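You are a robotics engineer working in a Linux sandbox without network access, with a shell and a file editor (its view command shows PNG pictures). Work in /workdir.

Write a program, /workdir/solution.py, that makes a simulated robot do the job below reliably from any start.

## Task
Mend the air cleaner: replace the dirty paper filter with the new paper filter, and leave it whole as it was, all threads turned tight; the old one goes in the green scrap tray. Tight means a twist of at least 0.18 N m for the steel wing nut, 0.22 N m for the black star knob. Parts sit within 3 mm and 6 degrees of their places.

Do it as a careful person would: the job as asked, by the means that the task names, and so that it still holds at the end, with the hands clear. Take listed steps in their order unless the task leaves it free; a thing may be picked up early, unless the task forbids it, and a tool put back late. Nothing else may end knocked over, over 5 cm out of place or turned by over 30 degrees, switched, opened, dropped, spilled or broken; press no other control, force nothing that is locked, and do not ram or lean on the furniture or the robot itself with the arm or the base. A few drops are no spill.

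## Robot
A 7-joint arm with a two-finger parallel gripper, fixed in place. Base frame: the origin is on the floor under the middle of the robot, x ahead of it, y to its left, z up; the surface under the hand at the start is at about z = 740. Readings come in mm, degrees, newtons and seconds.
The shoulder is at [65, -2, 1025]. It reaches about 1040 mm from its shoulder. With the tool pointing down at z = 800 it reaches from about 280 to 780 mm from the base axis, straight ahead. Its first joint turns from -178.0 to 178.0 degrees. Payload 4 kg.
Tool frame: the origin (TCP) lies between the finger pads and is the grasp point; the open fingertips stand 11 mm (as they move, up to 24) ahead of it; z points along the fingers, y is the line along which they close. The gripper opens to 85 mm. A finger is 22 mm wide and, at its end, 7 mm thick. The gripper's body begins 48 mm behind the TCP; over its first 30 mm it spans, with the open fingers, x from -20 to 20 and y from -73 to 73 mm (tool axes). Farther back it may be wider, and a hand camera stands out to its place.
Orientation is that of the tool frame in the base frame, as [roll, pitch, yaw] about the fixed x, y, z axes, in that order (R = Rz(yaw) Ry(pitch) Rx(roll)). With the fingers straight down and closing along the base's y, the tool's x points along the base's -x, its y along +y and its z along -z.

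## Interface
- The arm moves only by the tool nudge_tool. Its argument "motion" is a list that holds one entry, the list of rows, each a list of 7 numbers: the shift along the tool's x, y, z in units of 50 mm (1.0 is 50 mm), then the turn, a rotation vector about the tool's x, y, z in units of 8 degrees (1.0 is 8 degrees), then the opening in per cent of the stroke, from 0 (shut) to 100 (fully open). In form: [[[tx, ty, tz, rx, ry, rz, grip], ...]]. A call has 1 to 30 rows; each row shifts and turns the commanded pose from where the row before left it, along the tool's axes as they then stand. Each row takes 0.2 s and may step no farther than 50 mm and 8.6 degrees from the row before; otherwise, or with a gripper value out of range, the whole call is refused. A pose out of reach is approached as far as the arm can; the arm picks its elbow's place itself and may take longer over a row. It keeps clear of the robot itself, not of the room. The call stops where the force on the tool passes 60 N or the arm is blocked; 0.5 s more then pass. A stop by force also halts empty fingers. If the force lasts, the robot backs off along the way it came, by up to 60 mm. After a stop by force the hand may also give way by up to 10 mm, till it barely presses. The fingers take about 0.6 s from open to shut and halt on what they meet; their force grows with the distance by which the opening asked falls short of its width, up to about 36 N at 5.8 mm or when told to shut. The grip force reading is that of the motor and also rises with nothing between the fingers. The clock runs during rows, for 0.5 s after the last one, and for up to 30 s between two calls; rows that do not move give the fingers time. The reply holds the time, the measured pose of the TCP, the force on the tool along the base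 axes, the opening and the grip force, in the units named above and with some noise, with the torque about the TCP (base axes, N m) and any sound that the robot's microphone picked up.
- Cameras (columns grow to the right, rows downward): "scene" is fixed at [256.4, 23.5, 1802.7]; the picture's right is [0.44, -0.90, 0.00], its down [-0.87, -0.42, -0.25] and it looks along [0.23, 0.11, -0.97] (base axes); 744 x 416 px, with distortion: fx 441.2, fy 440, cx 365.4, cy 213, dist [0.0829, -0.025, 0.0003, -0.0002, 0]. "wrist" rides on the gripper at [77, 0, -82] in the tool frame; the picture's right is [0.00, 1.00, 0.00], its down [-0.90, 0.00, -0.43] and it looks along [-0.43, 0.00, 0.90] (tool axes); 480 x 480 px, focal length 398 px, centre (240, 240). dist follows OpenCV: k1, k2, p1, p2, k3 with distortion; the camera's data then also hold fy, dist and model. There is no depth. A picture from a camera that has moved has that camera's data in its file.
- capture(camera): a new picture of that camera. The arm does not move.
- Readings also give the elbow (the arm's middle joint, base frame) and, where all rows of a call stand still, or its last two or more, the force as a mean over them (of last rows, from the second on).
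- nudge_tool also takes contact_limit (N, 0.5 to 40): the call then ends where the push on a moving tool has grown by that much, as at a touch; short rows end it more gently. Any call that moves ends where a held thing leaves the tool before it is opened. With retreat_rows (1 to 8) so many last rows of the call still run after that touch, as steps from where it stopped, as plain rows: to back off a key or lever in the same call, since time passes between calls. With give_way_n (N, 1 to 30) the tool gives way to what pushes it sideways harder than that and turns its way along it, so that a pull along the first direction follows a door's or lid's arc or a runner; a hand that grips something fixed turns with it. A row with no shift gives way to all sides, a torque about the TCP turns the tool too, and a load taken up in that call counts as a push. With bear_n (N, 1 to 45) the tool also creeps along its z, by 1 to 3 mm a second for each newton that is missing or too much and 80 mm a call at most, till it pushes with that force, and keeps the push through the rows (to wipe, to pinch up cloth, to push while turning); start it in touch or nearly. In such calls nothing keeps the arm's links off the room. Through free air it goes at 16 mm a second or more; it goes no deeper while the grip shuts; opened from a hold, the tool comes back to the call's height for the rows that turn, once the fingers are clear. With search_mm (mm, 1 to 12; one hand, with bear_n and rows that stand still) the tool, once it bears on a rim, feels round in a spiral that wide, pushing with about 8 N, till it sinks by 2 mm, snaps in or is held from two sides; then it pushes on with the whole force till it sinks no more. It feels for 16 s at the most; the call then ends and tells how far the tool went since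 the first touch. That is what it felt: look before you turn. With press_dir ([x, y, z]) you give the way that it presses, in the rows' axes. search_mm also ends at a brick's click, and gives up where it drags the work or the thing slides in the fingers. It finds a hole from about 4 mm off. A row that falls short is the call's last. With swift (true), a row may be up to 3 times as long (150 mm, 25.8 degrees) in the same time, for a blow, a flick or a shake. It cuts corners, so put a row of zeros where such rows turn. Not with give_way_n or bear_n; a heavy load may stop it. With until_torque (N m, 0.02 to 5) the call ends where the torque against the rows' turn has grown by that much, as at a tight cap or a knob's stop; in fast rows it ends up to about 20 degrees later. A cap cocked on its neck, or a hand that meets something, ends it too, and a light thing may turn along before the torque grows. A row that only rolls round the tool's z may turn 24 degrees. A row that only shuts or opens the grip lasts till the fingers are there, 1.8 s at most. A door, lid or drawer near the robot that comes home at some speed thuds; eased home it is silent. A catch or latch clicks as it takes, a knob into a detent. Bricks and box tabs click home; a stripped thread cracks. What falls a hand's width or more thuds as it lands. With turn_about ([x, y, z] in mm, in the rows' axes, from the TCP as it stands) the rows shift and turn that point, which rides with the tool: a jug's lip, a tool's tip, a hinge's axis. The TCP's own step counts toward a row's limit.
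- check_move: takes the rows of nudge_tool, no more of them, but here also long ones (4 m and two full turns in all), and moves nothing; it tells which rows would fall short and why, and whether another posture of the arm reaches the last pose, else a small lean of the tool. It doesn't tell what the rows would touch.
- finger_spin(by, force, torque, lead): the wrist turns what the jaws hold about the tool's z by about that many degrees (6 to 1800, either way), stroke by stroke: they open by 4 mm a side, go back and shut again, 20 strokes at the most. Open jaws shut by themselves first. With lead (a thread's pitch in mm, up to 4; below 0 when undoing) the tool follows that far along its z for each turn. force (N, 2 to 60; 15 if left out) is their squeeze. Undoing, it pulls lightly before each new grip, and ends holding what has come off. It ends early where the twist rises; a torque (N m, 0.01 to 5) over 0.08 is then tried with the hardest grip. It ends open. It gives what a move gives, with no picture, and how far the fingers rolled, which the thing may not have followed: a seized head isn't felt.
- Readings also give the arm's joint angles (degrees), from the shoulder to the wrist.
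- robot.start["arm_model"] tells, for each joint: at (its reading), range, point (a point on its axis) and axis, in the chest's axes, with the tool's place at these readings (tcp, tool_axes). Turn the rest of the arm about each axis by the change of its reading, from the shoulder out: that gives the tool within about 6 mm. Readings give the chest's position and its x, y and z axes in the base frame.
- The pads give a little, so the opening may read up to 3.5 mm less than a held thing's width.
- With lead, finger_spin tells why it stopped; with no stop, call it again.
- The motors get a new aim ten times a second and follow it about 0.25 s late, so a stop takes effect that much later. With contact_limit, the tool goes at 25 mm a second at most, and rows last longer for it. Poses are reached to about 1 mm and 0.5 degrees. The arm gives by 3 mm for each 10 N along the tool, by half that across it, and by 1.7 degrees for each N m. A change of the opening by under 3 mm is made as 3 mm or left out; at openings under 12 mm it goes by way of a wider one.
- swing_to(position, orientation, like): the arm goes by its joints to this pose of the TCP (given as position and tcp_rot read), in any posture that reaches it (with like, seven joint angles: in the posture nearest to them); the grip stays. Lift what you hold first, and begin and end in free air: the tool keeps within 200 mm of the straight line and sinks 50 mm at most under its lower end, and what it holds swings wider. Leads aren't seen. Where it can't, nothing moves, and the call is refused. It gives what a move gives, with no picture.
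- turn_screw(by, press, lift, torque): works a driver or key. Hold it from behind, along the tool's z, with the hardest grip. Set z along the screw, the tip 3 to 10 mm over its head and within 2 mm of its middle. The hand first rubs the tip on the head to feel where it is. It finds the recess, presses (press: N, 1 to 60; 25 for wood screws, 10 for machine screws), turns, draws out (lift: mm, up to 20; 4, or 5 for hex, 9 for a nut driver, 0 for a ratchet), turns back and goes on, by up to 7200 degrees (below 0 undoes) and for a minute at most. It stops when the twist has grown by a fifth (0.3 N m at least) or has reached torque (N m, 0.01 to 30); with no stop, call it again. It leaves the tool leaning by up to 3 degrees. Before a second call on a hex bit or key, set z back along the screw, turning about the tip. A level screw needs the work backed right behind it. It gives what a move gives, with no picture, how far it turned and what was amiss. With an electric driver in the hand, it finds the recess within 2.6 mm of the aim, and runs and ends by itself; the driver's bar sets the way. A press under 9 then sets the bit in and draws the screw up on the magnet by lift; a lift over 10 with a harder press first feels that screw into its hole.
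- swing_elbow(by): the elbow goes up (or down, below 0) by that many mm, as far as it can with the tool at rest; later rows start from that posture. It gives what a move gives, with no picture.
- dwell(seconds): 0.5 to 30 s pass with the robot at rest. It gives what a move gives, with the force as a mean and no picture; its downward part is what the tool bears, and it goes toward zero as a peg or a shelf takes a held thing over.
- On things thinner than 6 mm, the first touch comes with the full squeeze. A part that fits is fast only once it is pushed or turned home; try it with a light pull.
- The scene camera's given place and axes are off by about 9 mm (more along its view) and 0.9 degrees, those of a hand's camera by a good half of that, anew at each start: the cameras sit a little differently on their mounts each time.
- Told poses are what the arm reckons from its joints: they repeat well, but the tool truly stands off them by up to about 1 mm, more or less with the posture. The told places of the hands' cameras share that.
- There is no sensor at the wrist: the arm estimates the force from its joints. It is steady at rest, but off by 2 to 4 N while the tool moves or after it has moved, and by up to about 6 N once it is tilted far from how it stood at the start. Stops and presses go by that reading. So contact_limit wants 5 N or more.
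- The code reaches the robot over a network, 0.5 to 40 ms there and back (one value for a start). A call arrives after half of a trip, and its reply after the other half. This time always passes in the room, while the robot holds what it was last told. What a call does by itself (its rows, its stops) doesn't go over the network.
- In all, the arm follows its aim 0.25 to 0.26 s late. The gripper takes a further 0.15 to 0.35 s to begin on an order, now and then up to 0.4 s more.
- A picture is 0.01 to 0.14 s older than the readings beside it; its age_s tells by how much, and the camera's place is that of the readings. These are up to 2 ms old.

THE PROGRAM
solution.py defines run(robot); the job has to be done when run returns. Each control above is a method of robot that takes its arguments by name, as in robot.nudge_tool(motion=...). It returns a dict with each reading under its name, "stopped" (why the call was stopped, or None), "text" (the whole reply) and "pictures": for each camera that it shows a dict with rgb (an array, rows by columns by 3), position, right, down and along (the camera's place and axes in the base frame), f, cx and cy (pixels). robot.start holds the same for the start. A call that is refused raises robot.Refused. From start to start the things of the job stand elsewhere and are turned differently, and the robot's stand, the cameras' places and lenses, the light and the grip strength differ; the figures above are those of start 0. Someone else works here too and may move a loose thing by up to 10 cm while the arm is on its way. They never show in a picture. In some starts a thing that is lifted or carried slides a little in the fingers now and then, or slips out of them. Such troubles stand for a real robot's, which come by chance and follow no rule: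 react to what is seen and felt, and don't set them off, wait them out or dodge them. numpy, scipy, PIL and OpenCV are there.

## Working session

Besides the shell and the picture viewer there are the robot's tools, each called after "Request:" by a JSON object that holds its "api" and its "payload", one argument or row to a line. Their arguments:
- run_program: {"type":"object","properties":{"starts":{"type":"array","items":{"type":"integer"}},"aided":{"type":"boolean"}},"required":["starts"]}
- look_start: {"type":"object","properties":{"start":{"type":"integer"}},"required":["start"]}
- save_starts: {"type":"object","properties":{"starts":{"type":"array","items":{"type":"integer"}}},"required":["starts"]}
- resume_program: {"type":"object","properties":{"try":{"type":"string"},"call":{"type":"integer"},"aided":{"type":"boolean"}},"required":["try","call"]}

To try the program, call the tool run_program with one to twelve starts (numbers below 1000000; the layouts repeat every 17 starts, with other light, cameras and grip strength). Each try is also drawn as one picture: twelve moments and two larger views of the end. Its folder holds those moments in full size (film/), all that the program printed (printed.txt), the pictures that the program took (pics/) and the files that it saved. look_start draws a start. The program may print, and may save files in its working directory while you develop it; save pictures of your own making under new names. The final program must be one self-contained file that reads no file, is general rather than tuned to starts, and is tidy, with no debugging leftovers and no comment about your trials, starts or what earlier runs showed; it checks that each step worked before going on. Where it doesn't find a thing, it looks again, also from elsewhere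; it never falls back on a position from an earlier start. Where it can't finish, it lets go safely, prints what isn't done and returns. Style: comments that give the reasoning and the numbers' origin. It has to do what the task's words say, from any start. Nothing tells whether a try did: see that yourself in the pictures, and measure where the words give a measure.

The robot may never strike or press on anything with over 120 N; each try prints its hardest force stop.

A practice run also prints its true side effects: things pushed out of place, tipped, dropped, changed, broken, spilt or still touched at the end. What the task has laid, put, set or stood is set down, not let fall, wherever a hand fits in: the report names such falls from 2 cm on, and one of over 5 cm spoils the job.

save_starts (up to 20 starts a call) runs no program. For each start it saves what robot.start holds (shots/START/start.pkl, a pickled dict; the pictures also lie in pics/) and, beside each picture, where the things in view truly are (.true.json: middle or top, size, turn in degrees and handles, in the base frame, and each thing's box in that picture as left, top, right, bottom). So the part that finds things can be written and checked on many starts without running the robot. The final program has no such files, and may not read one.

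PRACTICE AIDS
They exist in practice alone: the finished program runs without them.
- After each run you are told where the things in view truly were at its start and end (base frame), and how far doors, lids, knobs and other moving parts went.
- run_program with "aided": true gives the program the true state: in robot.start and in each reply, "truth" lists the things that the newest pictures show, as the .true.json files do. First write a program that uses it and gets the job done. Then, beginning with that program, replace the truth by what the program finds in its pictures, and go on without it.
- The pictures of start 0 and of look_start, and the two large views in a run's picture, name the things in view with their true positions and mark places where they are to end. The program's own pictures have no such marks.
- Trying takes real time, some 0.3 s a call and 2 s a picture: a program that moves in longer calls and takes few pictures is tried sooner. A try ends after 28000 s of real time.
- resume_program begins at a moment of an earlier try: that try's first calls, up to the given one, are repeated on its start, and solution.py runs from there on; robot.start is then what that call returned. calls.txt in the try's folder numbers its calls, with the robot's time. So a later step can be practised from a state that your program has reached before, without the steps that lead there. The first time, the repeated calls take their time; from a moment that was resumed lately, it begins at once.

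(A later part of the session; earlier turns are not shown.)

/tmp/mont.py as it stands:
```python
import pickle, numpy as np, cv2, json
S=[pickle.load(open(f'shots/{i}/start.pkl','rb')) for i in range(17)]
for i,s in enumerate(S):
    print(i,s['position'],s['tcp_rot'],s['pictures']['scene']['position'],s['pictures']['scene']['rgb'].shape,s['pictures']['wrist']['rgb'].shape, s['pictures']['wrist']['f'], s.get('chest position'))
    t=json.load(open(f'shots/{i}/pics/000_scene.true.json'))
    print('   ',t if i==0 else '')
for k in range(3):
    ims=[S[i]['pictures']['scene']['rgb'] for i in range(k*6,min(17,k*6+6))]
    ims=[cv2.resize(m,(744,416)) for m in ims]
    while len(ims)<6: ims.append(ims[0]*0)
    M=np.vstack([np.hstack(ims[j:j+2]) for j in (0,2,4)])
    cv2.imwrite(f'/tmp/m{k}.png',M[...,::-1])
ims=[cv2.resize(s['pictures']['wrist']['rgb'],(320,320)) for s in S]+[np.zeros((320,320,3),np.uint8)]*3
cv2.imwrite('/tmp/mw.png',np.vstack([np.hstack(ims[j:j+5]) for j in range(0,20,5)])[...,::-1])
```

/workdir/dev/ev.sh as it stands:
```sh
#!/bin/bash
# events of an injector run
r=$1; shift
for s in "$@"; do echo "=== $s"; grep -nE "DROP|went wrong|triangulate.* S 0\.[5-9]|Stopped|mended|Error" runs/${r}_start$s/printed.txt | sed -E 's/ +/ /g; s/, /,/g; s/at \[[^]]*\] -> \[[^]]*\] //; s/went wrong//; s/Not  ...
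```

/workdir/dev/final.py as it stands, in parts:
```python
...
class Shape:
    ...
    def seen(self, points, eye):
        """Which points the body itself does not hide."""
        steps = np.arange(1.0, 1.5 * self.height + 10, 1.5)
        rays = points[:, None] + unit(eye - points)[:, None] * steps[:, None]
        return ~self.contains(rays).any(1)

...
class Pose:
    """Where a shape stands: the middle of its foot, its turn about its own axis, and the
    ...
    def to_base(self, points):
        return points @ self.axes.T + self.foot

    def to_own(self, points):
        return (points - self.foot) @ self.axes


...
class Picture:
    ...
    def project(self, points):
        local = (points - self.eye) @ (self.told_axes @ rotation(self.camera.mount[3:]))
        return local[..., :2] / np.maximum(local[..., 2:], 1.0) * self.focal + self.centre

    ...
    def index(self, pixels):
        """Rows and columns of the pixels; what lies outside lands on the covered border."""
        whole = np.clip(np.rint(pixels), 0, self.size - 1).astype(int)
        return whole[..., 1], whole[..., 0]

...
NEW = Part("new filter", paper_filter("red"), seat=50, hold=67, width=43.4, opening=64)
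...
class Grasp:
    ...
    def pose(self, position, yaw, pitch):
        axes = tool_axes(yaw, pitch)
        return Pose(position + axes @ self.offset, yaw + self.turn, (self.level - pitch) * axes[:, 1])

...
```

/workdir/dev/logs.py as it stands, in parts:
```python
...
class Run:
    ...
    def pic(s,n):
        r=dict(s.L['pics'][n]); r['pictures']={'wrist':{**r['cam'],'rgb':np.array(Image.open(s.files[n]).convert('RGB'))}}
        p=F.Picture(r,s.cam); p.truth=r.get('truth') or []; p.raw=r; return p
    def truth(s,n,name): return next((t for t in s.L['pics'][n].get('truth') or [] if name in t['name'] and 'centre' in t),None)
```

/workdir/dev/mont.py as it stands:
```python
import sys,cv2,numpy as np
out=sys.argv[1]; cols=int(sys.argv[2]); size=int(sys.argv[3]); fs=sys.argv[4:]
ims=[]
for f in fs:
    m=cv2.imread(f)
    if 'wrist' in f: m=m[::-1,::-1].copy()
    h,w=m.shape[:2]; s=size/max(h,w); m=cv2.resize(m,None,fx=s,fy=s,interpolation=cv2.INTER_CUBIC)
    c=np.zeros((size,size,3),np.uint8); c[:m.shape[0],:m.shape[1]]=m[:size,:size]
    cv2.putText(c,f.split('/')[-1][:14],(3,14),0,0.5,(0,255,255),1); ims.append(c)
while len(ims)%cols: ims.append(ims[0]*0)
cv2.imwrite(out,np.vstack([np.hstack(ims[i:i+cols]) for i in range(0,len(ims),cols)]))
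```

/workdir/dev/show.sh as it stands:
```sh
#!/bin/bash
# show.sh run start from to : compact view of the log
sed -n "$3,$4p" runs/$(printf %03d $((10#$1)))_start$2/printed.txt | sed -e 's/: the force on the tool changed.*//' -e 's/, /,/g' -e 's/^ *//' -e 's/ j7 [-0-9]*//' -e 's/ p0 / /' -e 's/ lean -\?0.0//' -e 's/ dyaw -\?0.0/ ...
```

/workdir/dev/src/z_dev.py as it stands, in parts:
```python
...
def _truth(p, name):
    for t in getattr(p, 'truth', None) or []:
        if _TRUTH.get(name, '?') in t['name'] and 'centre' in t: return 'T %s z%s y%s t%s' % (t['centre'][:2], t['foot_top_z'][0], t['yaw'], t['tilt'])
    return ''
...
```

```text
                                                                                                                                                                                                                                                                                                                                                                                                                                                                                                                                                                                                                                                                                                                                                                                                                                                                                                                                                                                                                                                                                                                                                                                                                                                                                                                                                                                                                                                                                                                                                                                                                                                                                                                                                                                                                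                                                                                                                                                                                                                                                                
END 2187.8

start 16: the program ran to its end; ended at 1691 s after 906 calls; force stops 0; side effects: none; picture: runs/026_start16/film.png
truly, at the start (base frame, mm): new paper filter middle [535.0, 309.0, 768.0], turned 57.0 degrees; red filter cover middle [650.0, 110.0, 842.0], turned -90.0 degrees; black star knob middle [650.0, 110.0, 904.0], turned -90.0 degrees; scrap top [687.0, -207.0, 744.0], turned -110.0 degrees
truly, at the end (base frame, mm): red filter cover middle [650.0, 110.0, 842.0], turned -90.0 degrees; black star knob middle [650.0, 110.0, 904.0], turned -23.0 degrees; dirty paper filter middle [685.0, -206.0, 772.0], turned -119.0 degrees
 Tz 0.09 w 45.6 0.1 j7 0  n8 
  > locate scrap tray t=1688
    #175 find TRAY [687.6, -206.7, 739.5] yaw 71.7 dtool [-0.0, -0.06, -0.0] dyaw 0.0 S 1.00 T [687.0, -207.0] z740.0 y-110.0 t0
  > locate dirty filter t=1688
    #176 find DIRTY [684.3, -206.3, 743.5] yaw 331.2 dtool [0.06, -0.11, 0.0] dyaw 0.0 S 0.87 T [685.0, -206.0] z744.0 y-119.0 t0
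. [573.2, 121.0, 1139.5] y-166.7 p-25 e [0.9, -0.6, 0.0] -0.2 F [-0.1, 1.6, 0.4] Tz 0.08 w 45.6 0.0 j7 -3  n10 
The air cleaner is mended.
                                                                                                                                                                                                                                                                                                                                                                                                                                                                                                                                                                                                                                                                                                                                                                                                                                                                                                                                                                                                                                                                                                                                                                                                                                                                                                                                                                                                                                                                                                                                                                                                                                                                                                                                                                                                                                                                                                                                                                                                                                                                                
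END 1691.3

start 0: the program ran to its end; ended at 1846 s after 1011 calls; force stops 0; side effects: none; picture: runs/026_start0/film.png
truly, at the start (base frame, mm): new paper filter middle [392.0, 158.0, 768.0], turned 170.0 degrees; red filter cover middle [550.0, 210.0, 842.0], turned -90.0 degrees; black star knob middle [550.0, 210.0, 904.0], turned -90.0 degrees; scrap top [435.0, -13.0, 744.0], turned -80.0 degrees
truly, at the end (base frame, mm): red filter cover middle [550.0, 210.0, 842.0], turned -90.0 degrees; black star knob middle [550.0, 210.0, 904.0], turned 42.0 degrees; dirty paper filter middle [434.0, -12.0, 772.0], turned -117.0 degrees; scrap top [435.0, -13.0, 744.0], turned -80.0 degrees; air cleaner leaflet middle [857.0, 192.0, 873.0], turned -89.0 degrees; green scrap tray middle [435.0, -13.0, 757.0], turned -80.0 degrees
1] Tz 0.13 w 45.5 0.1 j7 0  n7 
  > locate scrap tray t=1844
    #212 find TRAY [434.3, -11.4, 739.8] yaw 100.4 dtool [-0.14, 0.05, -0.0] dyaw 0.1 S 1.00 T [435.0, -13.0] z740.0 y-80.0 t0
  > locate dirty filter t=1844
    #213 find DIRTY [433.0, -12.1, 743.8] yaw 334.9 dtool [-0.35, 0.39, -0.0] dyaw -0.0 S 0.96 T [434.0, -12.0] z744.0 y-117.0 t0
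. [572.1, 121.5, 1139.9] y-166.7 p-25 e [-0.1, -0.1, 0.1] -0.1 F [0.2, 0.7, 2.3] Tz -0.03 w 45.5 0.1 j7 -2  n7 
The air cleaner is mended.
                                                                                                                                                                                                                                                                                                                                                                                                                                                                                                                                                                                                                                                                                                                                                                                                                                                                                                                                                                                                                                                                                                                                                                                                                                                                                                                                                                                                                                                                                                                                                                                                                                                                                                                                                                                                                                                                                                                                                                                                                                                                                
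END 1846.0
```

```bash
cd /workdir && dev/ev.sh 026 4 11 14 15
```

```text
=== 4
179:DROP star knob [560.1,199.6,785.6] [([561.0,200.0,750.0],740.0,0)]
181:To take off the star knob : it slipped from the fingers.
198: #24 triangulate KNOB mid [560.9,200.0,755.7] lean 178 way 62 S 0.76 7s T [561.0,200.0] z740.0 y-97.0 t0
567:DROP new filter [700.5,159.4,979.7] [([700.0,160.0,818.0],790.0,0)]
569:To fit the new filter : it slipped from the fingers.
583: #74 triangulate NEW mid [700.5,159.7,818.3] lean 0 way -32 S 0.85 14s T [700.0,160.0] z790.0 y-25.0 t0
666:DROP retainer [665.3,22.7,959.6] [([955.0,18.0,746.0],740.0,0)]
668:To fit the retainer : it slipped from the fingers.
691: #97 triangulate RETAINER mid [467.0,782.2,766.1] lean 110 way -88 S 0.52 5s 
791: #161 triangulate RETAINER mid [954.9,18.8,744.9] lean 1 way 46 S 0.97 5s T [955.0,18.0] z740.0 y118.0 t0
815:To fit the retainer : the retainer could not be picked up.
831: #172 triangulate RETAINER mid [954.7,18.5,744.3] lean 2 way 96 S 0.90 5s T [955.0,18.0] z740.0 y118.0 t0
854:To fit the retainer : the retainer could not be picked up.
868: #183 triangulate RETAINER mid [954.8,18.6,744.7] lean 1 way 81 S 0.96 5s T [955.0,18.0] z740.0 y118.0 t0
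892:To fit the retainer : the retainer could not be picked up.
908: #194 triangulate RETAINER mid [954.6,18.6,745.1] lean 1 way 13 S 0.96 5s T [955.0,18.0] z740.0 y118.0 t0
931:To fit the retainer : the retainer could not be picked up.
945: #205 triangulate RETAINER mid [954.4,18.6,745.4] lean 1 way 59 S 0.95 9s T [955.0,18.0] z740.0 y118.0 t0
969:To fit the retainer : the retainer could not be picked up.
985: #216 triangulate RETAINER mid [954.7,18.5,745.0] lean 1 way 50 S 0.96 7s T [955.0,18.0] z740.0 y118.0 t0
1008:To fit the retainer : the retainer could not be picked up.
1022: #227 triangulate RETAINER mid [954.8,18.5,744.5] lean 1 way 54 S 0.96 6s T [955.0,18.0] z740.0 y118.0 t0
1046:To fit the retainer : the retainer could not be picked up.
1062: #238 triangulate RETAINER mid [954.7,18.6,745.4] lean 1 way 74 S 0.97 5s T [955.0,18.0] z740.0 y118.0 t0
1085:To fit the retainer : the retainer could not be picked up.
1099: #249 triangulate RETAINER mid [954.9,18.4,744.3] lean 1 way 46 S 0.95 8s T [955.0,18.0] z740.0 y118.0 t0
1123:To fit the retainer : the retainer could not be picked up.
1139: #260 triangulate RETAINER mid [954.4,18.3,745.7] lean 1 way 50 S 0.96 6s T [955.0,18.0] z740.0 y118.0 t0
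1162:To fit the retainer : the retainer could not be picked up.
1178: #271 triangulate RETAINER mid [954.3,18.6,746.3] lean 1 way 44 S 0.98 7s T [955.0,18.0] z740.0 y118.0 t0
1201:To fit the retainer : the retainer could not be picked up.
1207:Stopped: it  too often. 
=== 11
414:DROP retainer [488.4,200.5,958.7] [([606.0,259.0,746.0],740.0,0)]
416:To take off the retainer : it slipped from the fingers.
557:DROP new filter [625.5,160.7,988.0] [([533.0,229.0,768.0],740.0,180)]
559:To fit the new filter : it slipped from the fingers.
581: #79 triangulate NEW mid [531.9,228.7,766.9] lean 180 way 95 S 0.84 9s T [533.0,229.0] z740.0 y-122.0 t180
590:DROP new filter [531.7,228.6,941.5] [([532.0,228.0,768.0],740.0,180)]
592:To fit the new filter : it slipped from the fingers.
608: #84 triangulate NEW mid [531.0,228.1,766.6] lean 180 way 64 S 0.82 26s T [532.0,228.0] z740.0 y-126.0 t180
641:To fit the new filter : the new filter was not found where it stood.
656: #94 triangulate NEW mid [581.6,-273.4,762.8] lean 98 way 64 S 0.84 5s T [583.0,-274.0] z725.0 y173.0 t98
806:DROP wing nut [477.8,82.6,958.8] [([469.0,76.0,748.0],740.0,0)]
808:To fit the wing nut : it slipped from the fingers.
824: #123 triangulate NUT mid [467.9,76.1,746.5] lean 2 way -153 S 0.87 24s T [469.0,76.0] z740.0 y-66.0 t0
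1005:DROP cover [619.6,199.7,992.9] [([344.0,484.0,776.0],726.0,90)]
1007:To fit the cover : it slipped from the fingers.
1129:Stopped: the cover is lost. 
=== 14
220:DROP cover [359.9,259.6,994.2] [([335.0,268.0,776.0],725.0,90)]
222:To take off the cover : it slipped from the fingers.
238: #28 triangulate COVER mid [334.8,268.0,775.6] lean 90 way 146 S 0.86 80s T [335.0,268.0] z725.0 y-121.0 t90
247:DROP cover [320.9,276.8,947.4] [([361.0,255.0,776.0],727.0,90)]
249:To take off the cover : it slipped from the fingers.
265: #33 triangulate COVER mid [360.9,256.3,775.9] lean 89 way 142 S 0.86 27s T [361.0,255.0] z727.0 y-125.0 t90
274:DROP cover [347.5,266.5,949.8] [([407.0,196.0,792.0],740.0,0)]
276:To take off the cover : it slipped from the fingers.
292: #38 triangulate COVER mid [407.6,196.8,792.2] lean 0 way -117 S 0.90 22s T [407.0,196.0] z740.0 y-95.0 t0
452:DROP wing nut [570.5,73.0,960.7] [([572.0,71.0,748.0],740.0,0)]
454:To take off the wing nut : it slipped from the fingers.
470: #57 triangulate NUT mid [572.0,71.2,747.2] lean 1 way 138 S 0.82 26s T [572.0,71.0] z740.0 y-87.0 t0
559:DROP dirty filter [456.6,-20.3,1109.3] [([655.0,119.0,765.0],724.0,98)]
561:To scrap the dirty filter : it slipped from the fingers.
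577: #75 triangulate DIRTY mid [654.3,-321.3,768.6] lean 102 way 176 S 0.51 17s T [655.0,119.0] z724.0 y126.0 t98
585: #80 triangulate DIRTY mid [654.2,119.3,764.8] lean 98 way -129 S 0.81 12s T [655.0,119.0] z724.0 y126.0 t98
635:DROP dirty filter [425.9,199.5,1065.0] [([492.0,302.0,768.0],740.0,180)]
637:To scrap the dirty filter : it slipped from the fingers.
653: #93 triangulate DIRTY mid [491.7,302.4,767.4] lean 179 way 71 S 0.80 22s T [492.0,302.0] z740.0 y-18.0 t180
739:To fit the new filter : the new filter was not found where it stood.
845: #173 triangulate NEW mid [579.0,-117.0,772.0] lean 0 way -59 S 0.84 9s T [580.0,-116.0] z744.0 y166.0 t0
851: #177 triangulate NEW mid [578.8,-114.2,772.9] lean 0 way -80 S 0.91 9s T [580.0,-116.0] z744.0 y166.0 t0
857: #181 triangulate NEW mid [581.4,-116.7,773.5] lean 0 way -33 S 0.90 12s T [580.0,-116.0] z744.0 y166.0 t0
863: #185 triangulate NEW mid [581.3,-114.0,772.5] lean 0 way -129 S 0.89 5s T [580.0,-116.0] z744.0 y166.0 t0
917:Stopped: the new filter is lost. 
=== 15
175:DROP star knob [599.8,93.6,960.2] [([690.0,-148.0,755.0],733.0,90)]
177:To take off the star knob : it slipped from the fingers.
200: #27 triangulate KNOB mid [691.0,-147.3,754.3] lean 91 way -142 S 0.77 11s T [690.0,-148.0] z733.0 y-52.0 t90
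210:DROP star knob [604.7,57.6,960.2] [([716.0,38.0,755.0],733.0,90)]
212:To take off the star knob : it slipped from the fingers.
229: #32 triangulate KNOB mid [717.1,38.1,754.9] lean 90 way -86 S 0.87 27s T [716.0,38.0] z733.0 y-176.0 t90
239:DROP star knob [547.3,257.1,960.4] [([661.0,444.0,750.0],740.0,180)]
241:To take off the star knob : it slipped from the fingers.
258: #37 triangulate KNOB mid [661.1,445.1,749.4] lean 178 way -51 S 0.79 26s T [661.0,444.0] z740.0 y-150.0 t180
496:DROP wing nut [600.2,-40.1,811.4] [([603.0,-60.0,746.0],735.0,130)]
498:To take off the wing nut : it slipped from the fingers.
519: #68 triangulate NUT mid [604.0,-59.7,746.4] lean 131 way -68 S 0.82 38s T [603.0,-60.0] z735.0 y-159.0 t130
735:DROP retainer [601.2,110.8,959.9] []
737:To fit the retainer : it slipped from the fingers.
759: #113 triangulate RETAINER mid [593.8,27.3,747.4] lean 180 way 108 S 0.95 12s 
771:DROP retainer [478.6,172.3,962.9] []
773:To fit the retainer : it slipped from the fingers.
789: #118 triangulate RETAINER mid [446.5,139.1,746.7] lean 180 way 13 S 0.93 5s 
858:To fit the retainer : the retainer could not be picked up.
873: #138 triangulate RETAINER mid [438.3,372.5,746.8] lean 180 way -46 S 0.94 9s T [437.0,372.0] z740.0 y-55.0 t180
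942:To fit the retainer : the retainer could not be picked up.
957: #158 triangulate RETAINER mid [445.9,361.4,747.2] lean 180 way -154 S 0.96 6s T [445.0,361.0] z740.0 y-98.0 t180
1029:To fit the retainer : the retainer could not be picked up.
1044: #178 triangulate RETAINER mid [449.1,353.9,747.2] lean 180 way 107 S 0.95 13s T [448.0,353.0] z740.0 y68.0 t180
1117:To fit the retainer : the retainer could not be picked up.
1132: #198 triangulate RETAINER mid [438.8,375.2,747.1] lean 180 way 50 S 0.94 9s 
1202:To fit the retainer : the retainer could not be picked up.
1217: #218 triangulate RETAINER mid [446.3,365.0,746.8] lean 180 way 123 S 0.95 6s T [445.0,364.0] z740.0 y91.0 t180
1288:To fit the retainer : the retainer could not be picked up.
1303: #238 triangulate RETAINER mid [441.3,357.6,747.1] lean 180 way -62 S 0.95 6s 
1371:To fit the retainer : the retainer could not be picked up.
1386: #258 triangulate RETAINER mid [447.5,363.4,747.2] lean 180 way -41 S 0.94 6s 
1453:To fit the retainer : the retainer could not be picked up.
1468: #278 triangulate RETAINER mid [450.3,370.3,746.8] lean 180 way 157 S 0.95 8s 
1537:To fit the retainer : the retainer could not be picked up.
1552: #298 triangulate RETAINER mid [442.6,357.6,746.9] lean 180 way -9 S 0.95 5s T [442.0,357.0] z740.0 y10.0 t180
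1621:To fit the retainer : the retainer could not be picked up.
1627:Stopped: it  too often. 
```

```bash
cd /workdir && dev/show.sh 26 15 872 912 | cut -c1-170; echo; dev/show.sh 26 11 1004 1050 | cut -c1-170 | grep -v "^\. "
```

```text
. [440.1,375.0,960.1] y-270.4 e [0.1,0.0,-0.0] 0.1 F [-0.5,-0.5,-0.3] Tz 0.13 w 85.1 0.0  n12 
#138 triangulate RETAINER at [440.0,375.0,739.5] -> [438.3,372.5,753.3] mid [438.3,372.5,746.8] lean 180 way -46 S 0.94 9s T [437.0,372.0] z740.0 y-55.0 t180
> right retainer  t=1247
. [440.1,375.0,960.2] y-270.4 e [0.1,0.0,0.1] 0.2 F [-0.4,-0.5,-0.2] Tz 0.12 w 85.1 0.1  n1 
swung [44.9,34.2,0.8,75.0,-0.4,70.9,-134.5] 1255.8 [-0.2,-0.7,-0.4] None
. [444.8,370.2,1004.3] y-195.7 p30 e [-0.2,-0.5,-0.2] 0.1 F [-0.5,-1.0,-1.5] Tz -0.08 w 85.1 0.0  n11 
. [444.9,370.4,856.9] y-195.7 p30 e [-0.2,-0.3,0.3] -0.1 F [-0.4,0.8,-0.6] Tz 0.2 w 85.1 0.1  n30 co=6.0 
. [445.0,370.6,797.6] y-195.7 p30 e [0.0,-0.0,0.1] -0.1 F [-0.3,1.0,-0.8] Tz 0.03 w 85.1 0.1  n12 co=6.0 
. [445.0,370.6,764.4] y-195.7 p30 e [-0.0,0.0,-0.1] -0.1 F [0.5,0.1,-1.1] Tz 0.12 w 85.1 0.0  n14 co=6.0 
. [445.1,370.6,764.3] y-195.7 p30 e [0.1,0.0,-0.2] -0.1 F [0.2,0.2,-1.2] Tz 0.13 w 57.2 37.8  n1 
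> park t=1273
. [444.5,370.6,960.9] y-195.7 p30 e [-0.5,0.0,0.8] -0.1 F [0.6,-0.9,-1.3] Tz -0.14 w 57.2 37.5 H[2.4,0.6,19.3] t180 y-55.0 n8 
. [372.6,432.9,960.8] y-221.2 p-62 e [0.2,0.0,0.7] 0.2 F [-1.1,-1.6,0.8] Tz 0.42 w 57.2 37.5 H[2.2,0.3,20.7] t88 y-133.0 n12 
#142 still_free True
> set_down [410.0,400.0,739.5] -221.2 -62.0 t=1278
. [396.9,411.5,960.2] y-221.2 p-62 e [0.3,-0.2,0.1] 0.3 F [-1.4,-2.3,-0.1] Tz 0.49 w 57.2 37.3 H[2.9,1.0,20.6] t88 y-133.0 n2 
. [396.3,411.6,809.9] y-221.2 p-62 e [-0.3,-0.1,-0.3] 0.3 F [-1.3,-2.1,0.3] Tz 0.55 w 57.2 37.5 H[3.3,0.7,20.9] t88 y-133.0 n30 co=6.0 
. [396.6,411.9,794.7] y-221.2 p-62 e [0.0,0.2,-0.6] 0.2 F [-1.2,-1.3,1.4] Tz 0.4 w 57.2 37.7 H[3.2,0.3,20.2] t88 y-133.0 n3 co=6.0 
. [396.7,412.1,775.9] y-221.2 p-62 e [0.1,0.4,-0.0] 0.2 F [-0.9,-0.6,1.9] Tz 0.37 w 57.2 37.8 H[3.0,0.5,20.4] t88 y-134.0 n25 co=6.0 STOP in row 25
. [396.5,412.1,775.9] y-221.2 p-62 e [-0.1,0.4,0.0] 0.2 F [-0.9,-0.9,1.7] Tz 0.36 w 57.2 37.6 H[3.0,0.4,20.5] t88 y-133.0 n5 co=6.0 STOP in row 5
. [396.5,412.1,775.9] y-221.2 p-62 e [-0.1,0.4,0.0] 0.2 F [-1.0,-0.9,1.6] Tz 0.35 w 57.2 37.6 H[3.0,0.4,20.5] t88 y-133.0 n1 
. [396.5,412.1,775.9] y-221.2 p-62 e [-0.1,0.4,0.0] 0.2 F [-0.8,-0.6,1.0] Tz 0.36 w 84.7 0.1 H[6.4,6.7,76.0] t180 y-98.0 n1 
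. [396.3,411.8,798.1] y-221.2 p-62 e [-0.4,0.2,0.6] 0.2 F [-1.2,-1.6,0.7] Tz 0.41 w 84.7 0.0  n2 
> locate retainer t=1297
#143 find RETAINER [409.9,400.4,739.5] yaw 3.6 dtool [0.0,0.0,0.0] S 0.00 T [445.0,361.0] z740.0 y-98.0 t180
#143 find RETAINER [452.3,358.9,739.5] yaw 3.6 dtool [27.81,3.46,52.3] S 0.20 T [445.0,361.0] z740.0 y-98.0 t180
. [396.1,411.7,960.3] y-221.2 p-62 e [-0.6,0.1,0.2] 0.2 F [-0.5,-0.7,0.8] Tz 0.22 w 84.7 0.0  n7 
. [349.8,401.0,1140.1] y-125.9 p-25 e [-0.1,0.6,0.5] 0.1 F [-0.5,0.5,-1.3] Tz 0.12 w 84.7 0.1  n13 
#144 find RETAINER [446.5,360.3,739.5] yaw 3.6 dtool [-10.07,53.09,-4.79] S 0.66 T [445.0,361.0] z740.0 y-98.0 t180
> install retainer t=1302
> bring retainer t=1302
> pick retainer t=1302
. [349.6,400.8,1139.6] y-125.9 p-25 e [-0.3,0.4,0.0] 0.0 F [-0.2,0.2,-0.9] Tz 0.12 w 45.5 0.0  n1 
swung [51.0,6.9,-3.3,87.2,0.5,61.0,-0.3] 1306.8 [-0.2,-0.5,-0.6] None
. [446.5,359.8,959.9] y-131.4 e [0.0,-0.5,-0.2] 0.1 F [0.6,-1.0,-0.2] Tz 0.04 w 45.5 0.1  n6 
> locate retainer t=1309
#145 find RETAINER [445.0,360.9,739.5] yaw 3.6 dtool [-0.54,-1.42,-0.0] S 0.36 T [445.0,361.0] z740.0 y-98.0 t180
#145 find RETAINER [445.0,360.9,739.5] yaw 3.6 dtool [-0.54,-1.42,-0.0] S 0.36 T [445.0,361.0] z740.0 y-98.0 t180
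. [386.0,360.1,1140.2] y-132.2 p-25 e [-0.4,-0.2,0.7] -0.2 F [-0.7,1.2,-1.5] Tz 0.17 w 45.5 0.0  n5 
#146 find RETAINER [445.4,360.6,739.5] yaw 3.6 dtool [-0.44,-0.95,-0.21] S 0.70 T [445.0,361.0] z740.0 y-98.0 t180
. [446.3,360.8,960.1] y-131.4 e [0.8,0.2,0.0] -0.2 F [0.3,-0.4,-0.2] Tz 0.05 w 46.0 0.1  n5 

DROP cover [619.6,199.7,992.9] [([344.0,484.0,776.0],726.0,90)]
To fit the cover went wrong: it slipped from the fingers.
> recover cover t=1439
> unload t=1439
> hunt cover  t=1443
swung [19.2,41.9,-0.7,52.8,0.5,85.4,0.5] 1443.7 [0.0,-0.1,-0.1] None
#149 triangulate COVER at [649.5,159.9,738.2] -> [635.2,144.1,781.3] mid [634.9,144.9,833.3] lean 1 way 113 S 0.00 7s T [344.0,484.0] z726.0 y-135.0 t90
#153 strays []
#154 strays []
#155 strays []
#156 strays []
#157 strays []
#158 strays [[654.0,-382.0]]
swung [-48.1,21.7,-0.4,100.8,-32.0,34.7,57.8] 1488.4 [-0.2,0.4,0.1] None
swung [-15.4,21.7,3.2,100.8,30.2,34.1,-56.5] 1494.2 [0.8,0.8,-0.1] None
#159 triangulate COVER at [653.5,-381.5,738.2] -> [660.4,-372.3,838.3] mid [671.9,-391.2,791.2] lean 155 way -59 S 0.10 6s T [344.0,484.0] z726.0 y-135.0 t90
#163 triangulate COVER at [619.6,199.7,738.2] -> [637.4,172.5,846.5] mid [657.9,161.5,800.0] lean 153 way -28 S 0.15 11s T [344.0,484.0] z726.0 y-135.0 t90
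```

```bash
cd /workdir && dev/show.sh 26 14 653 700 | cut -c1-170 | grep -v "^\. "; echo; dev/show.sh 26 4 790 816 | cut -c1-170; cat dev/logs.py; cat dev/pic.sh
```

```text
#93 triangulate DIRTY at [494.6,303.8,740.0] -> [491.6,302.1,795.3] mid [491.7,302.4,767.4] lean 179 way 71 S 0.80 22s T [492.0,302.0] z740.0 y-18.0 t180
> right dirty filter  t=977
> park t=1010
#97 still_free True
> set_down [420.0,460.0,740.0] -218.0 -70.0 t=1017
swung [83.0,64.6,2.7,45.1,57.2,108.3,-119.8] 1020.2 [-0.2,-0.0,0.1] None
> locate dirty filter t=1041
#98 find DIRTY [419.0,460.2,740.0] yaw 332.9 dtool [-0.25,0.61,-0.67] S 0.24 T [423.0,459.0] z731.0 y-128.0 t98
#98 find DIRTY [520.1,343.1,740.0] yaw 332.9 dtool [51.92,30.68,141.89] S 0.72 T [423.0,459.0] z731.0 y-128.0 t98
> scrap dirty filter t=1041
> locate scrap tray t=1048
#99 find TRAY [579.0,-117.2,740.0] yaw 276.1 dtool [-0.47,0.14,-0.0] S 1.00 T [579.0,-118.0] z740.0 y-81.0 t0
> locate dirty filter t=1048
#100 find DIRTY [520.1,343.1,740.0] yaw 332.9 dtool [0.0,0.0,0.0] S 0.00 
#100 find DIRTY [520.1,343.1,740.0] yaw 332.9 dtool [0.0,0.0,0.0] S 0.00 
swung [-12.8,34.1,0.2,75.2,-0.3,70.7,0.2] 1051.2 [-0.0,0.1,-0.5] None
#101 find DIRTY [517.2,345.9,740.0] yaw 332.9 dtool [-0.33,-4.03,-0.15] S 0.78 T [423.0,459.0] z731.0 y-128.0 t98
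> take_off dirty filter t=1055
> pick dirty filter t=1055
> locate dirty filter t=1059
#102 find DIRTY [522.7,343.0,740.0] yaw 332.9 dtool [-0.04,6.18,-0.03] S 0.85 T [423.0,459.0] z731.0 y-128.0 t98
> locate dirty filter t=1065
#103 find DIRTY [523.1,343.3,740.0] yaw 332.9 dtool [0.4,0.27,-0.0] S 0.93 

. [800.5,106.2,959.6] y-238.7 p-32 e [-0.3,-0.2,-0.3] -0.2 F [-0.2,-0.2,0.1] Tz -0.12 w 84.2 0.2  n5 
#161 triangulate RETAINER at [952.9,20.0,739.3] -> [954.8,18.7,738.4] mid [954.9,18.8,744.9] lean 1 way 46 S 0.97 5s T [955.0,18.0] z740.0 y118.0 t0
> install retainer t=1179
> bring retainer t=1179
> pick retainer t=1179
. [800.7,106.8,960.4] y-238.7 p-32 e [-0.1,0.4,0.5] -0.2 F [-0.5,-1.0,0.1] Tz -0.08 w 45.7 0.0  n1 
swung [20.5,67.6,1.0,15.4,30.2,90.2,-77.0] 1187.9 [0.6,-0.0,0.2] None
. [923.8,18.7,960.1] y-180.0 p-32 e [-0.5,0.5,0.2] 0.0 F [-1.6,1.6,0.1] Tz -0.16 w 45.7 0.1  n8 
> locate retainer t=1190
#165 find RETAINER [954.7,16.6,739.3] yaw 0.0 dtool [-0.1,2.15,-0.06] S 0.98 T [955.0,18.0] z740.0 y118.0 t0
. [924.3,16.3,960.7] y-180.0 p-32 e [-0.1,0.2,0.8] -0.1 F [-0.5,0.7,1.5] Tz -0.17 w 45.7 0.0  n1 
> locate retainer t=1191
#166 find RETAINER [954.6,16.7,739.3] yaw 0.0 dtool [-0.08,-0.18,-0.05] S 0.97 T [955.0,18.0] z740.0 y118.0 t0
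. [924.3,16.4,960.5] y-180.0 p-32 e [-0.1,0.1,0.6] -0.1 F [-0.4,0.7,1.5] Tz -0.17 w 45.7 0.1  n1 
> locate retainer t=1192
#167 find RETAINER [954.6,16.7,739.3] yaw 0.0 dtool [-0.0,0.06,-0.0] S 0.97 T [955.0,18.0] z740.0 y118.0 t0
. [924.3,16.4,960.5] y-180.0 p-32 e [-0.1,0.2,0.6] -0.1 F [-0.4,0.7,1.5] Tz -0.16 w 45.7 0.1  n1 
> locate retainer t=1192
#168 find RETAINER [954.6,16.6,739.3] yaw 0.0 dtool [-0.0,0.05,-0.0] S 0.96 T [955.0,18.0] z740.0 y118.0 t0
. [924.3,16.4,960.5] y-180.0 p-32 e [-0.1,0.2,0.6] -0.1 F [-0.5,0.7,1.5] Tz -0.16 w 45.7 0.2  n1 
> locate retainer t=1193
#169 find RETAINER [954.6,16.7,739.3] yaw 0.0 dtool [-0.02,-0.04,-0.01] S 0.96 T [955.0,18.0] z740.0 y118.0 t0
. [924.3,16.4,960.5] y-180.0 p-32 e [-0.1,0.2,0.6] -0.1 F [-0.5,0.6,1.5] Tz -0.16 w 45.7 0.1  n1 
> locate retainer t=1194
#170 find RETAINER [954.6,16.7,739.3] yaw 0.0 dtool [-0.0,0.01,-0.0] S 0.95 T [955.0,18.0] z740.0 y118.0 t0
To fit the retainer went wrong: the retainer could not be picked up.
> recover retainer t=1194
import pickle,glob,re,sys,numpy as np,cv2
from PIL import Image
sys.path.insert(0,'/workdir/dev')
import final as F
class Run:
    def __init__(s,run,start):
        s.dir=f'/workdir/runs/{run:03d}_start{start}'; s.L=pickle.load(open(s.dir+'/log.pkl','rb'))
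        s.files=sorted(glob.glob(s.dir+'/pics/*wrist.png'),key=lambda f:int(re.search(r'(\d+)_wrist',f)[1]))[1:]
        s.cam=F.Camera(); s.cam.mount=s.L['mount']; s.cam.wood=s.L['wood']; s.cam.margin=1.0; s.n=len(s.L['pics']); s.stud=s.L['stud']
    def pic(s,n):
        r=dict(s.L['pics'][n]); r['pictures']={'wrist':{**r['cam'],'rgb':np.array(Image.open(s.files[n]).convert('RGB'))}}
        p=F.Picture(r,s.cam); p.truth=r.get('truth') or []; p.raw=r; return p
    def truth(s,n,name): return next((t for t in s.L['pics'][n].get('truth') or [] if name in t['name'] and 'centre' in t),None)
#!/bin/bash
# pic.sh run start n : file name of logged picture #n
ls runs/$(printf %03d $((10#$1)))_start$2/pics/*wrist.png | sort -V | sed -n "$(($3+2))p"
```

```bash
cd /workdir && python dev/mont.py /tmp/m1.png 3 480 $(for n in 154 155 156 157 158; do dev/pic.sh 26 11 $n; done) $(dev/pic.sh 26 14 103)
```

```text
(no output)
```

View /tmp/m1.png

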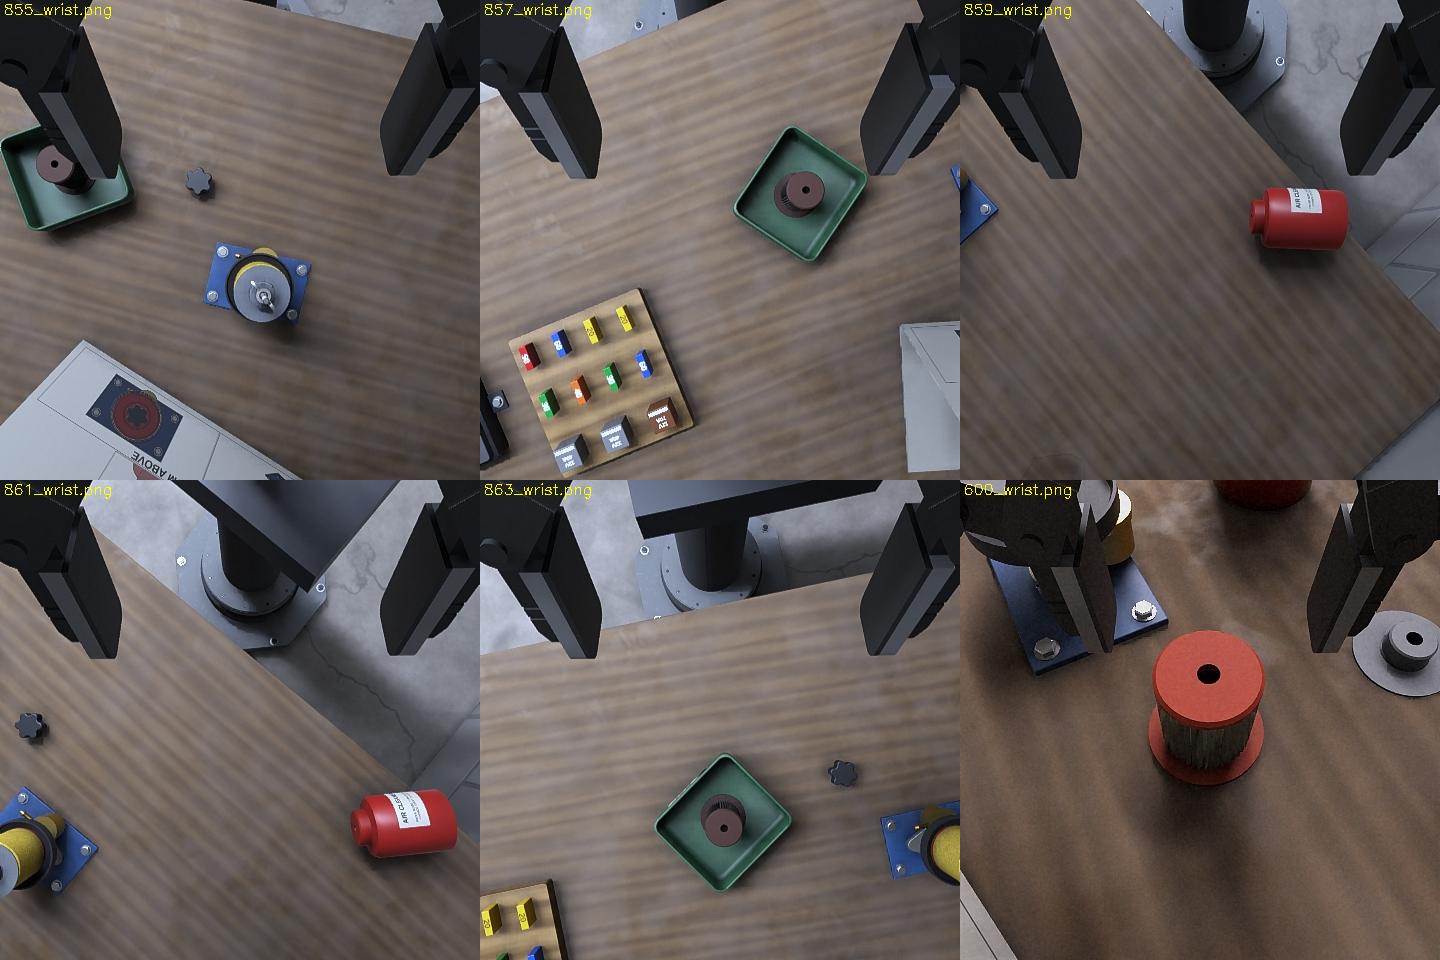

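```bash
cd /workdir/dev && cat > t_tmp.py <<'E'
from logs import *
rows={'dirty':[], 'new paper':[]}
for run,starts in ((24,[18,30,36,37,33,38,39,40,41,42,43,44]),(26,[1,3,4,6,8,11,13,14,15,16,0]),(23,[21,23,26,28,31,32,34])):
  for st in starts:
    R=Run(run,st); out={k:[] for k in rows}
    for n in range(R.n):
        for nm in rows:
            t=R.truth(n,nm)
            if not t or t['tilt']>2 or R.L['pics'][n]['grasp']: continue
            if abs(t['foot_top_z'][0]-790)<3 and n<52: continue
            if abs(t['foot_top_z'][0]-790)<3 and n>70: continue
            if len(out[nm])>=6 or n%2: continue
            p=R.pic(n); sh=F.NEW.shape; pose=F.Pose(np.array([*t['centre'][:2],t['foot_top_z'][0]],float))
            sk=pose.to_base(sh.skin[sh.seen(sh.skin,pose.to_own(p.eye))]); w=p.index(p.project(sk)); ok=~p.covered[w]
            if ok.sum()<20: continue
            c=(p.chroma-R.cam.wood)[w][ok]; out[nm].append([*np.median(c,0),np.percentile(c[:,0],25),np.percentile(c[:,0],75)])
    print(run,st,np.round(R.cam.wood,2),*[(k,np.round(np.min(v,0),2).tolist(),np.round(np.max(v,0),2).tolist()) for k,v in out.items() if v])
E
python t_tmp.py
```

```text
24 18 [ 0.23 -0.21] ('dirty', [-0.029999999329447746, 0.12999999523162842, -0.11999999731779099, 0.0], [0.09000000357627869, 0.15000000596046448, 0.07999999821186066, 0.10000000149011612]) ('new paper', [0.6700000166893005, -0.17000000178813934, 0.3700000047683716, 0.7200000286102295], [0.7699999809265137, -0.10999999940395355, 0.6399999856948853, 0.800000011920929])
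24 30 [ 0.25 -0.2 ] ('dirty', [0.019999999552965164, 0.12999999523162842, 0.0, 0.029999999329447746], [0.09000000357627869, 0.1599999964237213, 0.07999999821186066, 0.10000000149011612]) ('new paper', [0.6299999952316284, -0.1899999976158142, 0.5699999928474426, 0.6499999761581421], [0.7699999809265137, -0.05999999865889549, 0.699999988079071, 0.7799999713897705])
24 36 [ 0.18 -0.18] ('dirty', [0.019999999552965164, 0.12999999523162842, -0.019999999552965164, 0.03999999910593033], [0.07999999821186066, 0.15000000596046448, 0.05999999865889549, 0.09000000357627869]) ('new paper', [0.699999988079071, -0.17000000178813934, 0.6000000238418579, 0.7200000286102295], [0.800000011920929, -0.09000000357627869, 0.75, 0.800000011920929])
24 37 [ 0.25 -0.25] ('dirty', [-0.2800000011920929, 0.12999999523162842, -0.33000001311302185, -0.019999999552965164], [0.09000000357627869, 0.1599999964237213, 0.07000000029802322, 0.10000000149011612]) ('new paper', [-0.07000000029802322, -0.09000000357627869, -0.18000000715255737, 0.6700000166893005], [0.7400000095367432, 0.23999999463558197, 0.009999999776482582, 0.8199999928474426])
24 33 [ 0.22 -0.2 ] ('dirty', [0.019999999552965164, 0.12999999523162842, 0.009999999776482582, 0.05000000074505806], [0.09000000357627869, 0.1599999964237213, 0.03999999910593033, 0.09000000357627869]) ('new paper', [0.5400000214576721, -0.12999999523162842, 0.5099999904632568, 0.5799999833106995], [0.6899999976158142, 0.019999999552965164, 0.6200000047683716, 0.7599999904632568])
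24 38 [ 0.25 -0.2 ] ('dirty', [-0.07000000029802322, 0.09000000357627869, -0.14000000059604645, -0.029999999329447746], [0.17000000178813934, 0.17000000178813934, 0.05999999865889549, 0.18000000715255737]) ('new paper', [0.550000011920929, -0.12999999523162842, 0.46000000834465027, 0.5899999737739563], [0.6899999976158142, 0.009999999776482582, 0.6299999952316284, 0.8199999928474426])
24 39 [ 0.25 -0.19] ('dirty', [0.019999999552965164, 0.12999999523162842, 0.0, 0.05000000074505806], [0.09000000357627869, 0.1599999964237213, 0.07999999821186066, 0.10000000149011612]) ('new paper', [0.550000011920929, -0.1899999976158142, 0.5, 0.5799999833106995], [0.8199999928474426, 0.019999999552965164, 0.75, 0.8299999833106995])
24 40 [ 0.19 -0.16] ('dirty', [-0.019999999552965164, 0.12999999523162842, -0.03999999910593033, -0.009999999776482582], [0.09000000357627869, 0.1599999964237213, 0.05000000074505806, 0.10000000149011612]) ('new paper', [0.6899999976158142, -0.17000000178813934, 0.46000000834465027, 0.7699999809265137], [0.8100000023841858, -0.14000000059604645, 0.7400000095367432, 0.8399999737739563])
24 41 [ 0.22 -0.16] ('dirty', [0.03999999910593033, 0.12999999523162842, 0.009999999776482582, 0.05999999865889549], [0.09000000357627869, 0.14000000059604645, 0.07000000029802322, 0.10000000149011612]) ('new paper', [0.4099999964237213, -0.11999999731779099, 0.38999998569488525, 0.4300000071525574], [0.6899999976158142, 0.009999999776482582, 0.5799999833106995, 0.6899999976158142])
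24 42 [ 0.24 -0.17] ('dirty', [-0.019999999552965164, 0.12999999523162842, -0.07000000029802322, -0.009999999776482582], [0.07999999821186066, 0.17000000178813934, 0.07000000029802322, 0.09000000357627869]) ('new paper', [-0.07000000029802322, -0.14000000059604645, -0.15000000596046448, 0.5799999833106995], [0.7300000190734863, 0.15000000596046448, 0.6600000262260437, 0.75])
24 43 [ 0.19 -0.11] ('dirty', [0.009999999776482582, 0.11999999731779099, 0.0, 0.019999999552965164], [0.10000000149011612, 0.1599999964237213, 0.05999999865889549, 0.11999999731779099]) ('new paper', [-0.05000000074505806, -0.15000000596046448, -0.17000000178813934, 0.6600000262260437], [0.7599999904632568, 0.18000000715255737, 0.6800000071525574, 0.7699999809265137])
24 44 [ 0.21 -0.18] ('dirty', [0.019999999552965164, 0.10999999940395355, -0.07000000029802322, 0.029999999329447746], [0.15000000596046448, 0.1599999964237213, 0.07000000029802322, 0.1599999964237213]) ('new paper', [0.7400000095367432, -0.2199999988079071, 0.6399999856948853, 0.75], [0.800000011920929, -0.15000000596046448, 0.7300000190734863, 0.8100000023841858])
26 1 [ 0.25 -0.21] ('dirty', [-0.17000000178813934, 0.09000000357627869, -0.18000000715255737, 0.07000000029802322], [0.17000000178813934, 0.20000000298023224, 0.07999999821186066, 0.17000000178813934]) ('new paper', [0.6600000262260437, -0.20000000298023224, 0.5699999928474426, 0.6800000071525574], [0.7599999904632568, -0.12999999523162842, 0.6700000166893005, 0.7900000214576721])
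26 3 [ 0.24 -0.22] ('dirty', [-0.1899999976158142, 0.14000000059604645, -0.20000000298023224, -0.029999999329447746], [0.05000000074505806, 0.23999999463558197, 0.029999999329447746, 0.05999999865889549]) ('new paper', [0.699999988079071, -0.20000000298023224, 0.6100000143051147, 0.7300000190734863], [0.8199999928474426, -0.10000000149011612, 0.75, 0.8299999833106995])
26 4 [ 0.21 -0.17] ('dirty', [-0.18000000715255737, 0.12999999523162842, -0.18000000715255737, 0.05000000074505806], [0.07999999821186066, 0.20999999344348907, 0.07000000029802322, 0.09000000357627869]) ('new paper', [0.699999988079071, -0.18000000715255737, 0.5099999904632568, 0.7200000286102295], [0.8199999928474426, -0.11999999731779099, 0.7300000190734863, 0.8199999928474426])
26 6 [ 0.23 -0.18] ('dirty', [0.029999999329447746, 0.10000000149011612, 0.009999999776482582, 0.05000000074505806], [0.1599999964237213, 0.15000000596046448, 0.12999999523162842, 0.17000000178813934]) ('new paper', [0.7099999785423279, -0.20000000298023224, 0.6100000143051147, 0.7799999713897705], [0.8299999833106995, -0.14000000059604645, 0.7300000190734863, 0.8500000238418579])
26 8 [ 0.26 -0.24] ('dirty', [-0.18000000715255737, 0.12999999523162842, -0.1899999976158142, -0.03999999910593033], [0.09000000357627869, 0.2199999988079071, 0.05999999865889549, 0.10000000149011612]) ('new paper', [0.4099999964237213, -0.15000000596046448, 0.1899999976158142, 0.44999998807907104], [0.7099999785423279, -0.009999999776482582, 0.6499999761581421, 0.7200000286102295])
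26 11 [ 0.1  -0.06] ('dirty', [0.019999999552965164, 0.07999999821186066, -0.20000000298023224, 0.03999999910593033], [0.11999999731779099, 0.1599999964237213, 0.03999999910593033, 0.18000000715255737]) ('new paper', [0.6100000143051147, -0.09000000357627869, 0.4399999976158142, 0.6200000047683716], [0.6899999976158142, -0.019999999552965164, 0.5899999737739563, 0.7300000190734863])
26 13 [ 0.19 -0.12] ('dirty', [0.05999999865889549, -0.5, -0.029999999329447746, 0.10000000149011612], [0.15000000596046448, 0.14000000059604645, 0.07000000029802322, 0.1899999976158142]) ('new paper', [0.6200000047683716, -0.18000000715255737, 0.5, 0.6499999761581421], [0.7900000214576721, -0.05000000074505806, 0.699999988079071, 0.7900000214576721])
26 14 [ 0.2  -0.16] ('dirty', [-0.1899999976158142, 0.10999999940395355, -0.20000000298023224, -0.15000000596046448], [0.10000000149011612, 0.23999999463558197, 0.07000000029802322, 0.10999999940395355]) ('new paper', [-0.1599999964237213, -0.10000000149011612, -0.17000000178813934, 0.5099999904632568], [0.7900000214576721, 0.23000000417232513, 0.20000000298023224, 0.8299999833106995])
26 15 [ 0.23 -0.18] ('dirty', [-0.1899999976158142, 0.23000000417232513, -0.20000000298023224, -0.07000000029802322], [-0.1899999976158142, 0.23999999463558197, -0.20000000298023224, -0.029999999329447746]) ('new paper', [0.5899999737739563, -0.14000000059604645, 0.1599999964237213, 0.6100000143051147], [0.7099999785423279, -0.05000000074505806, 0.6399999856948853, 0.7200000286102295])
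26 16 [ 0.2  -0.18] ('dirty', [0.05000000074505806, 0.09000000357627869, 0.019999999552965164, 0.05999999865889549], [0.10000000149011612, 0.14000000059604645, 0.07000000029802322, 0.17000000178813934]) ('new paper', [0.6299999952316284, -0.1599999964237213, 0.20000000298023224, 0.6899999976158142], [0.7200000286102295, -0.10000000149011612, 0.5299999713897705, 0.7900000214576721])
26 0 [ 0.18 -0.15] ('dirty', [-0.1899999976158142, 0.10000000149011612, -0.20000000298023224, -0.05000000074505806], [0.12999999523162842, 0.23000000417232513, 0.05000000074505806, 0.15000000596046448]) ('new paper', [0.550000011920929, -0.05999999865889549, 0.49000000953674316, 0.5699999928474426], [0.6200000047683716, -0.009999999776482582, 0.5799999833106995, 0.6399999856948853])
23 21 [ 0.17 -0.14] ('dirty', [-0.009999999776482582, 0.14000000059604645, -0.05000000074505806, -0.009999999776482582], [0.07999999821186066, 0.17000000178813934, 0.05999999865889549, 0.07999999821186066]) ('new paper', [0.6000000238418579, -0.17000000178813934, 0.05000000074505806, 0.6299999952316284], [0.7599999904632568, -0.009999999776482582, 0.6700000166893005, 0.8199999928474426])
23 23 [ 0.25 -0.17] ('dirty', [-0.019999999552965164, 0.14000000059604645, -0.23999999463558197, -0.009999999776482582], [0.07999999821186066, 0.1599999964237213, 0.03999999910593033, 0.09000000357627869]) ('new paper', [0.3799999952316284, -0.11999999731779099, -0.019999999552965164, 0.7799999713897705], [0.699999988079071, -0.05999999865889549, 0.14000000059604645, 0.8399999737739563])
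23 26 [ 0.19 -0.15] ('dirty', [0.05000000074505806, 0.12999999523162842, 0.03999999910593033, 0.05999999865889549], [0.07999999821186066, 0.15000000596046448, 0.07999999821186066, 0.09000000357627869]) ('new paper', [-0.10999999940395355, -0.15000000596046448, -0.18000000715255737, 0.05999999865889549], [0.7300000190734863, 0.1899999976158142, 0.6299999952316284, 0.7400000095367432])
23 28 [ 0.19 -0.14] ('dirty', [0.05000000074505806, 0.14000000059604645, 0.029999999329447746, 0.05999999865889549], [0.07999999821186066, 0.15000000596046448, 0.05000000074505806, 0.09000000357627869]) ('new paper', [0.5699999928474426, -0.10999999940395355, 0.4699999988079071, 0.5899999737739563], [0.699999988079071, -0.009999999776482582, 0.6000000238418579, 0.7200000286102295])
23 31 [ 0.23 -0.2 ] ('dirty', [0.03999999910593033, 0.12999999523162842, 0.029999999329447746, 0.05999999865889549], [0.07999999821186066, 0.15000000596046448, 0.07000000029802322, 0.09000000357627869]) ('new paper', [0.6800000071525574, -0.1899999976158142, 0.49000000953674316, 0.75], [0.8299999833106995, -0.10999999940395355, 0.7900000214576721, 0.8399999737739563])
23 32 [ 0.22 -0.15] ('dirty', [-0.07000000029802322, 0.12999999523162842, -0.20000000298023224, 0.009999999776482582], [0.09000000357627869, 0.15000000596046448, 0.07000000029802322, 0.10000000149011612]) ('new paper', [0.550000011920929, -0.07999999821186066, -0.11999999731779099, 0.6299999952316284], [0.6200000047683716, -0.03999999910593033, 0.4399999976158142, 0.7200000286102295])
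23 34 [ 0.22 -0.16] ('dirty', [-0.009999999776482582, 0.12999999523162842, -0.2800000011920929, 0.03999999910593033], [0.07999999821186066, 0.15000000596046448, 0.05999999865889549, 0.09000000357627869]) ('new paper', [0.44999998807907104, -0.03999999910593033, 0.019999999552965164, 0.5299999713897705], [0.5199999809265137, 0.009999999776482582, 0.2199999988079071, 0.6299999952316284])
```

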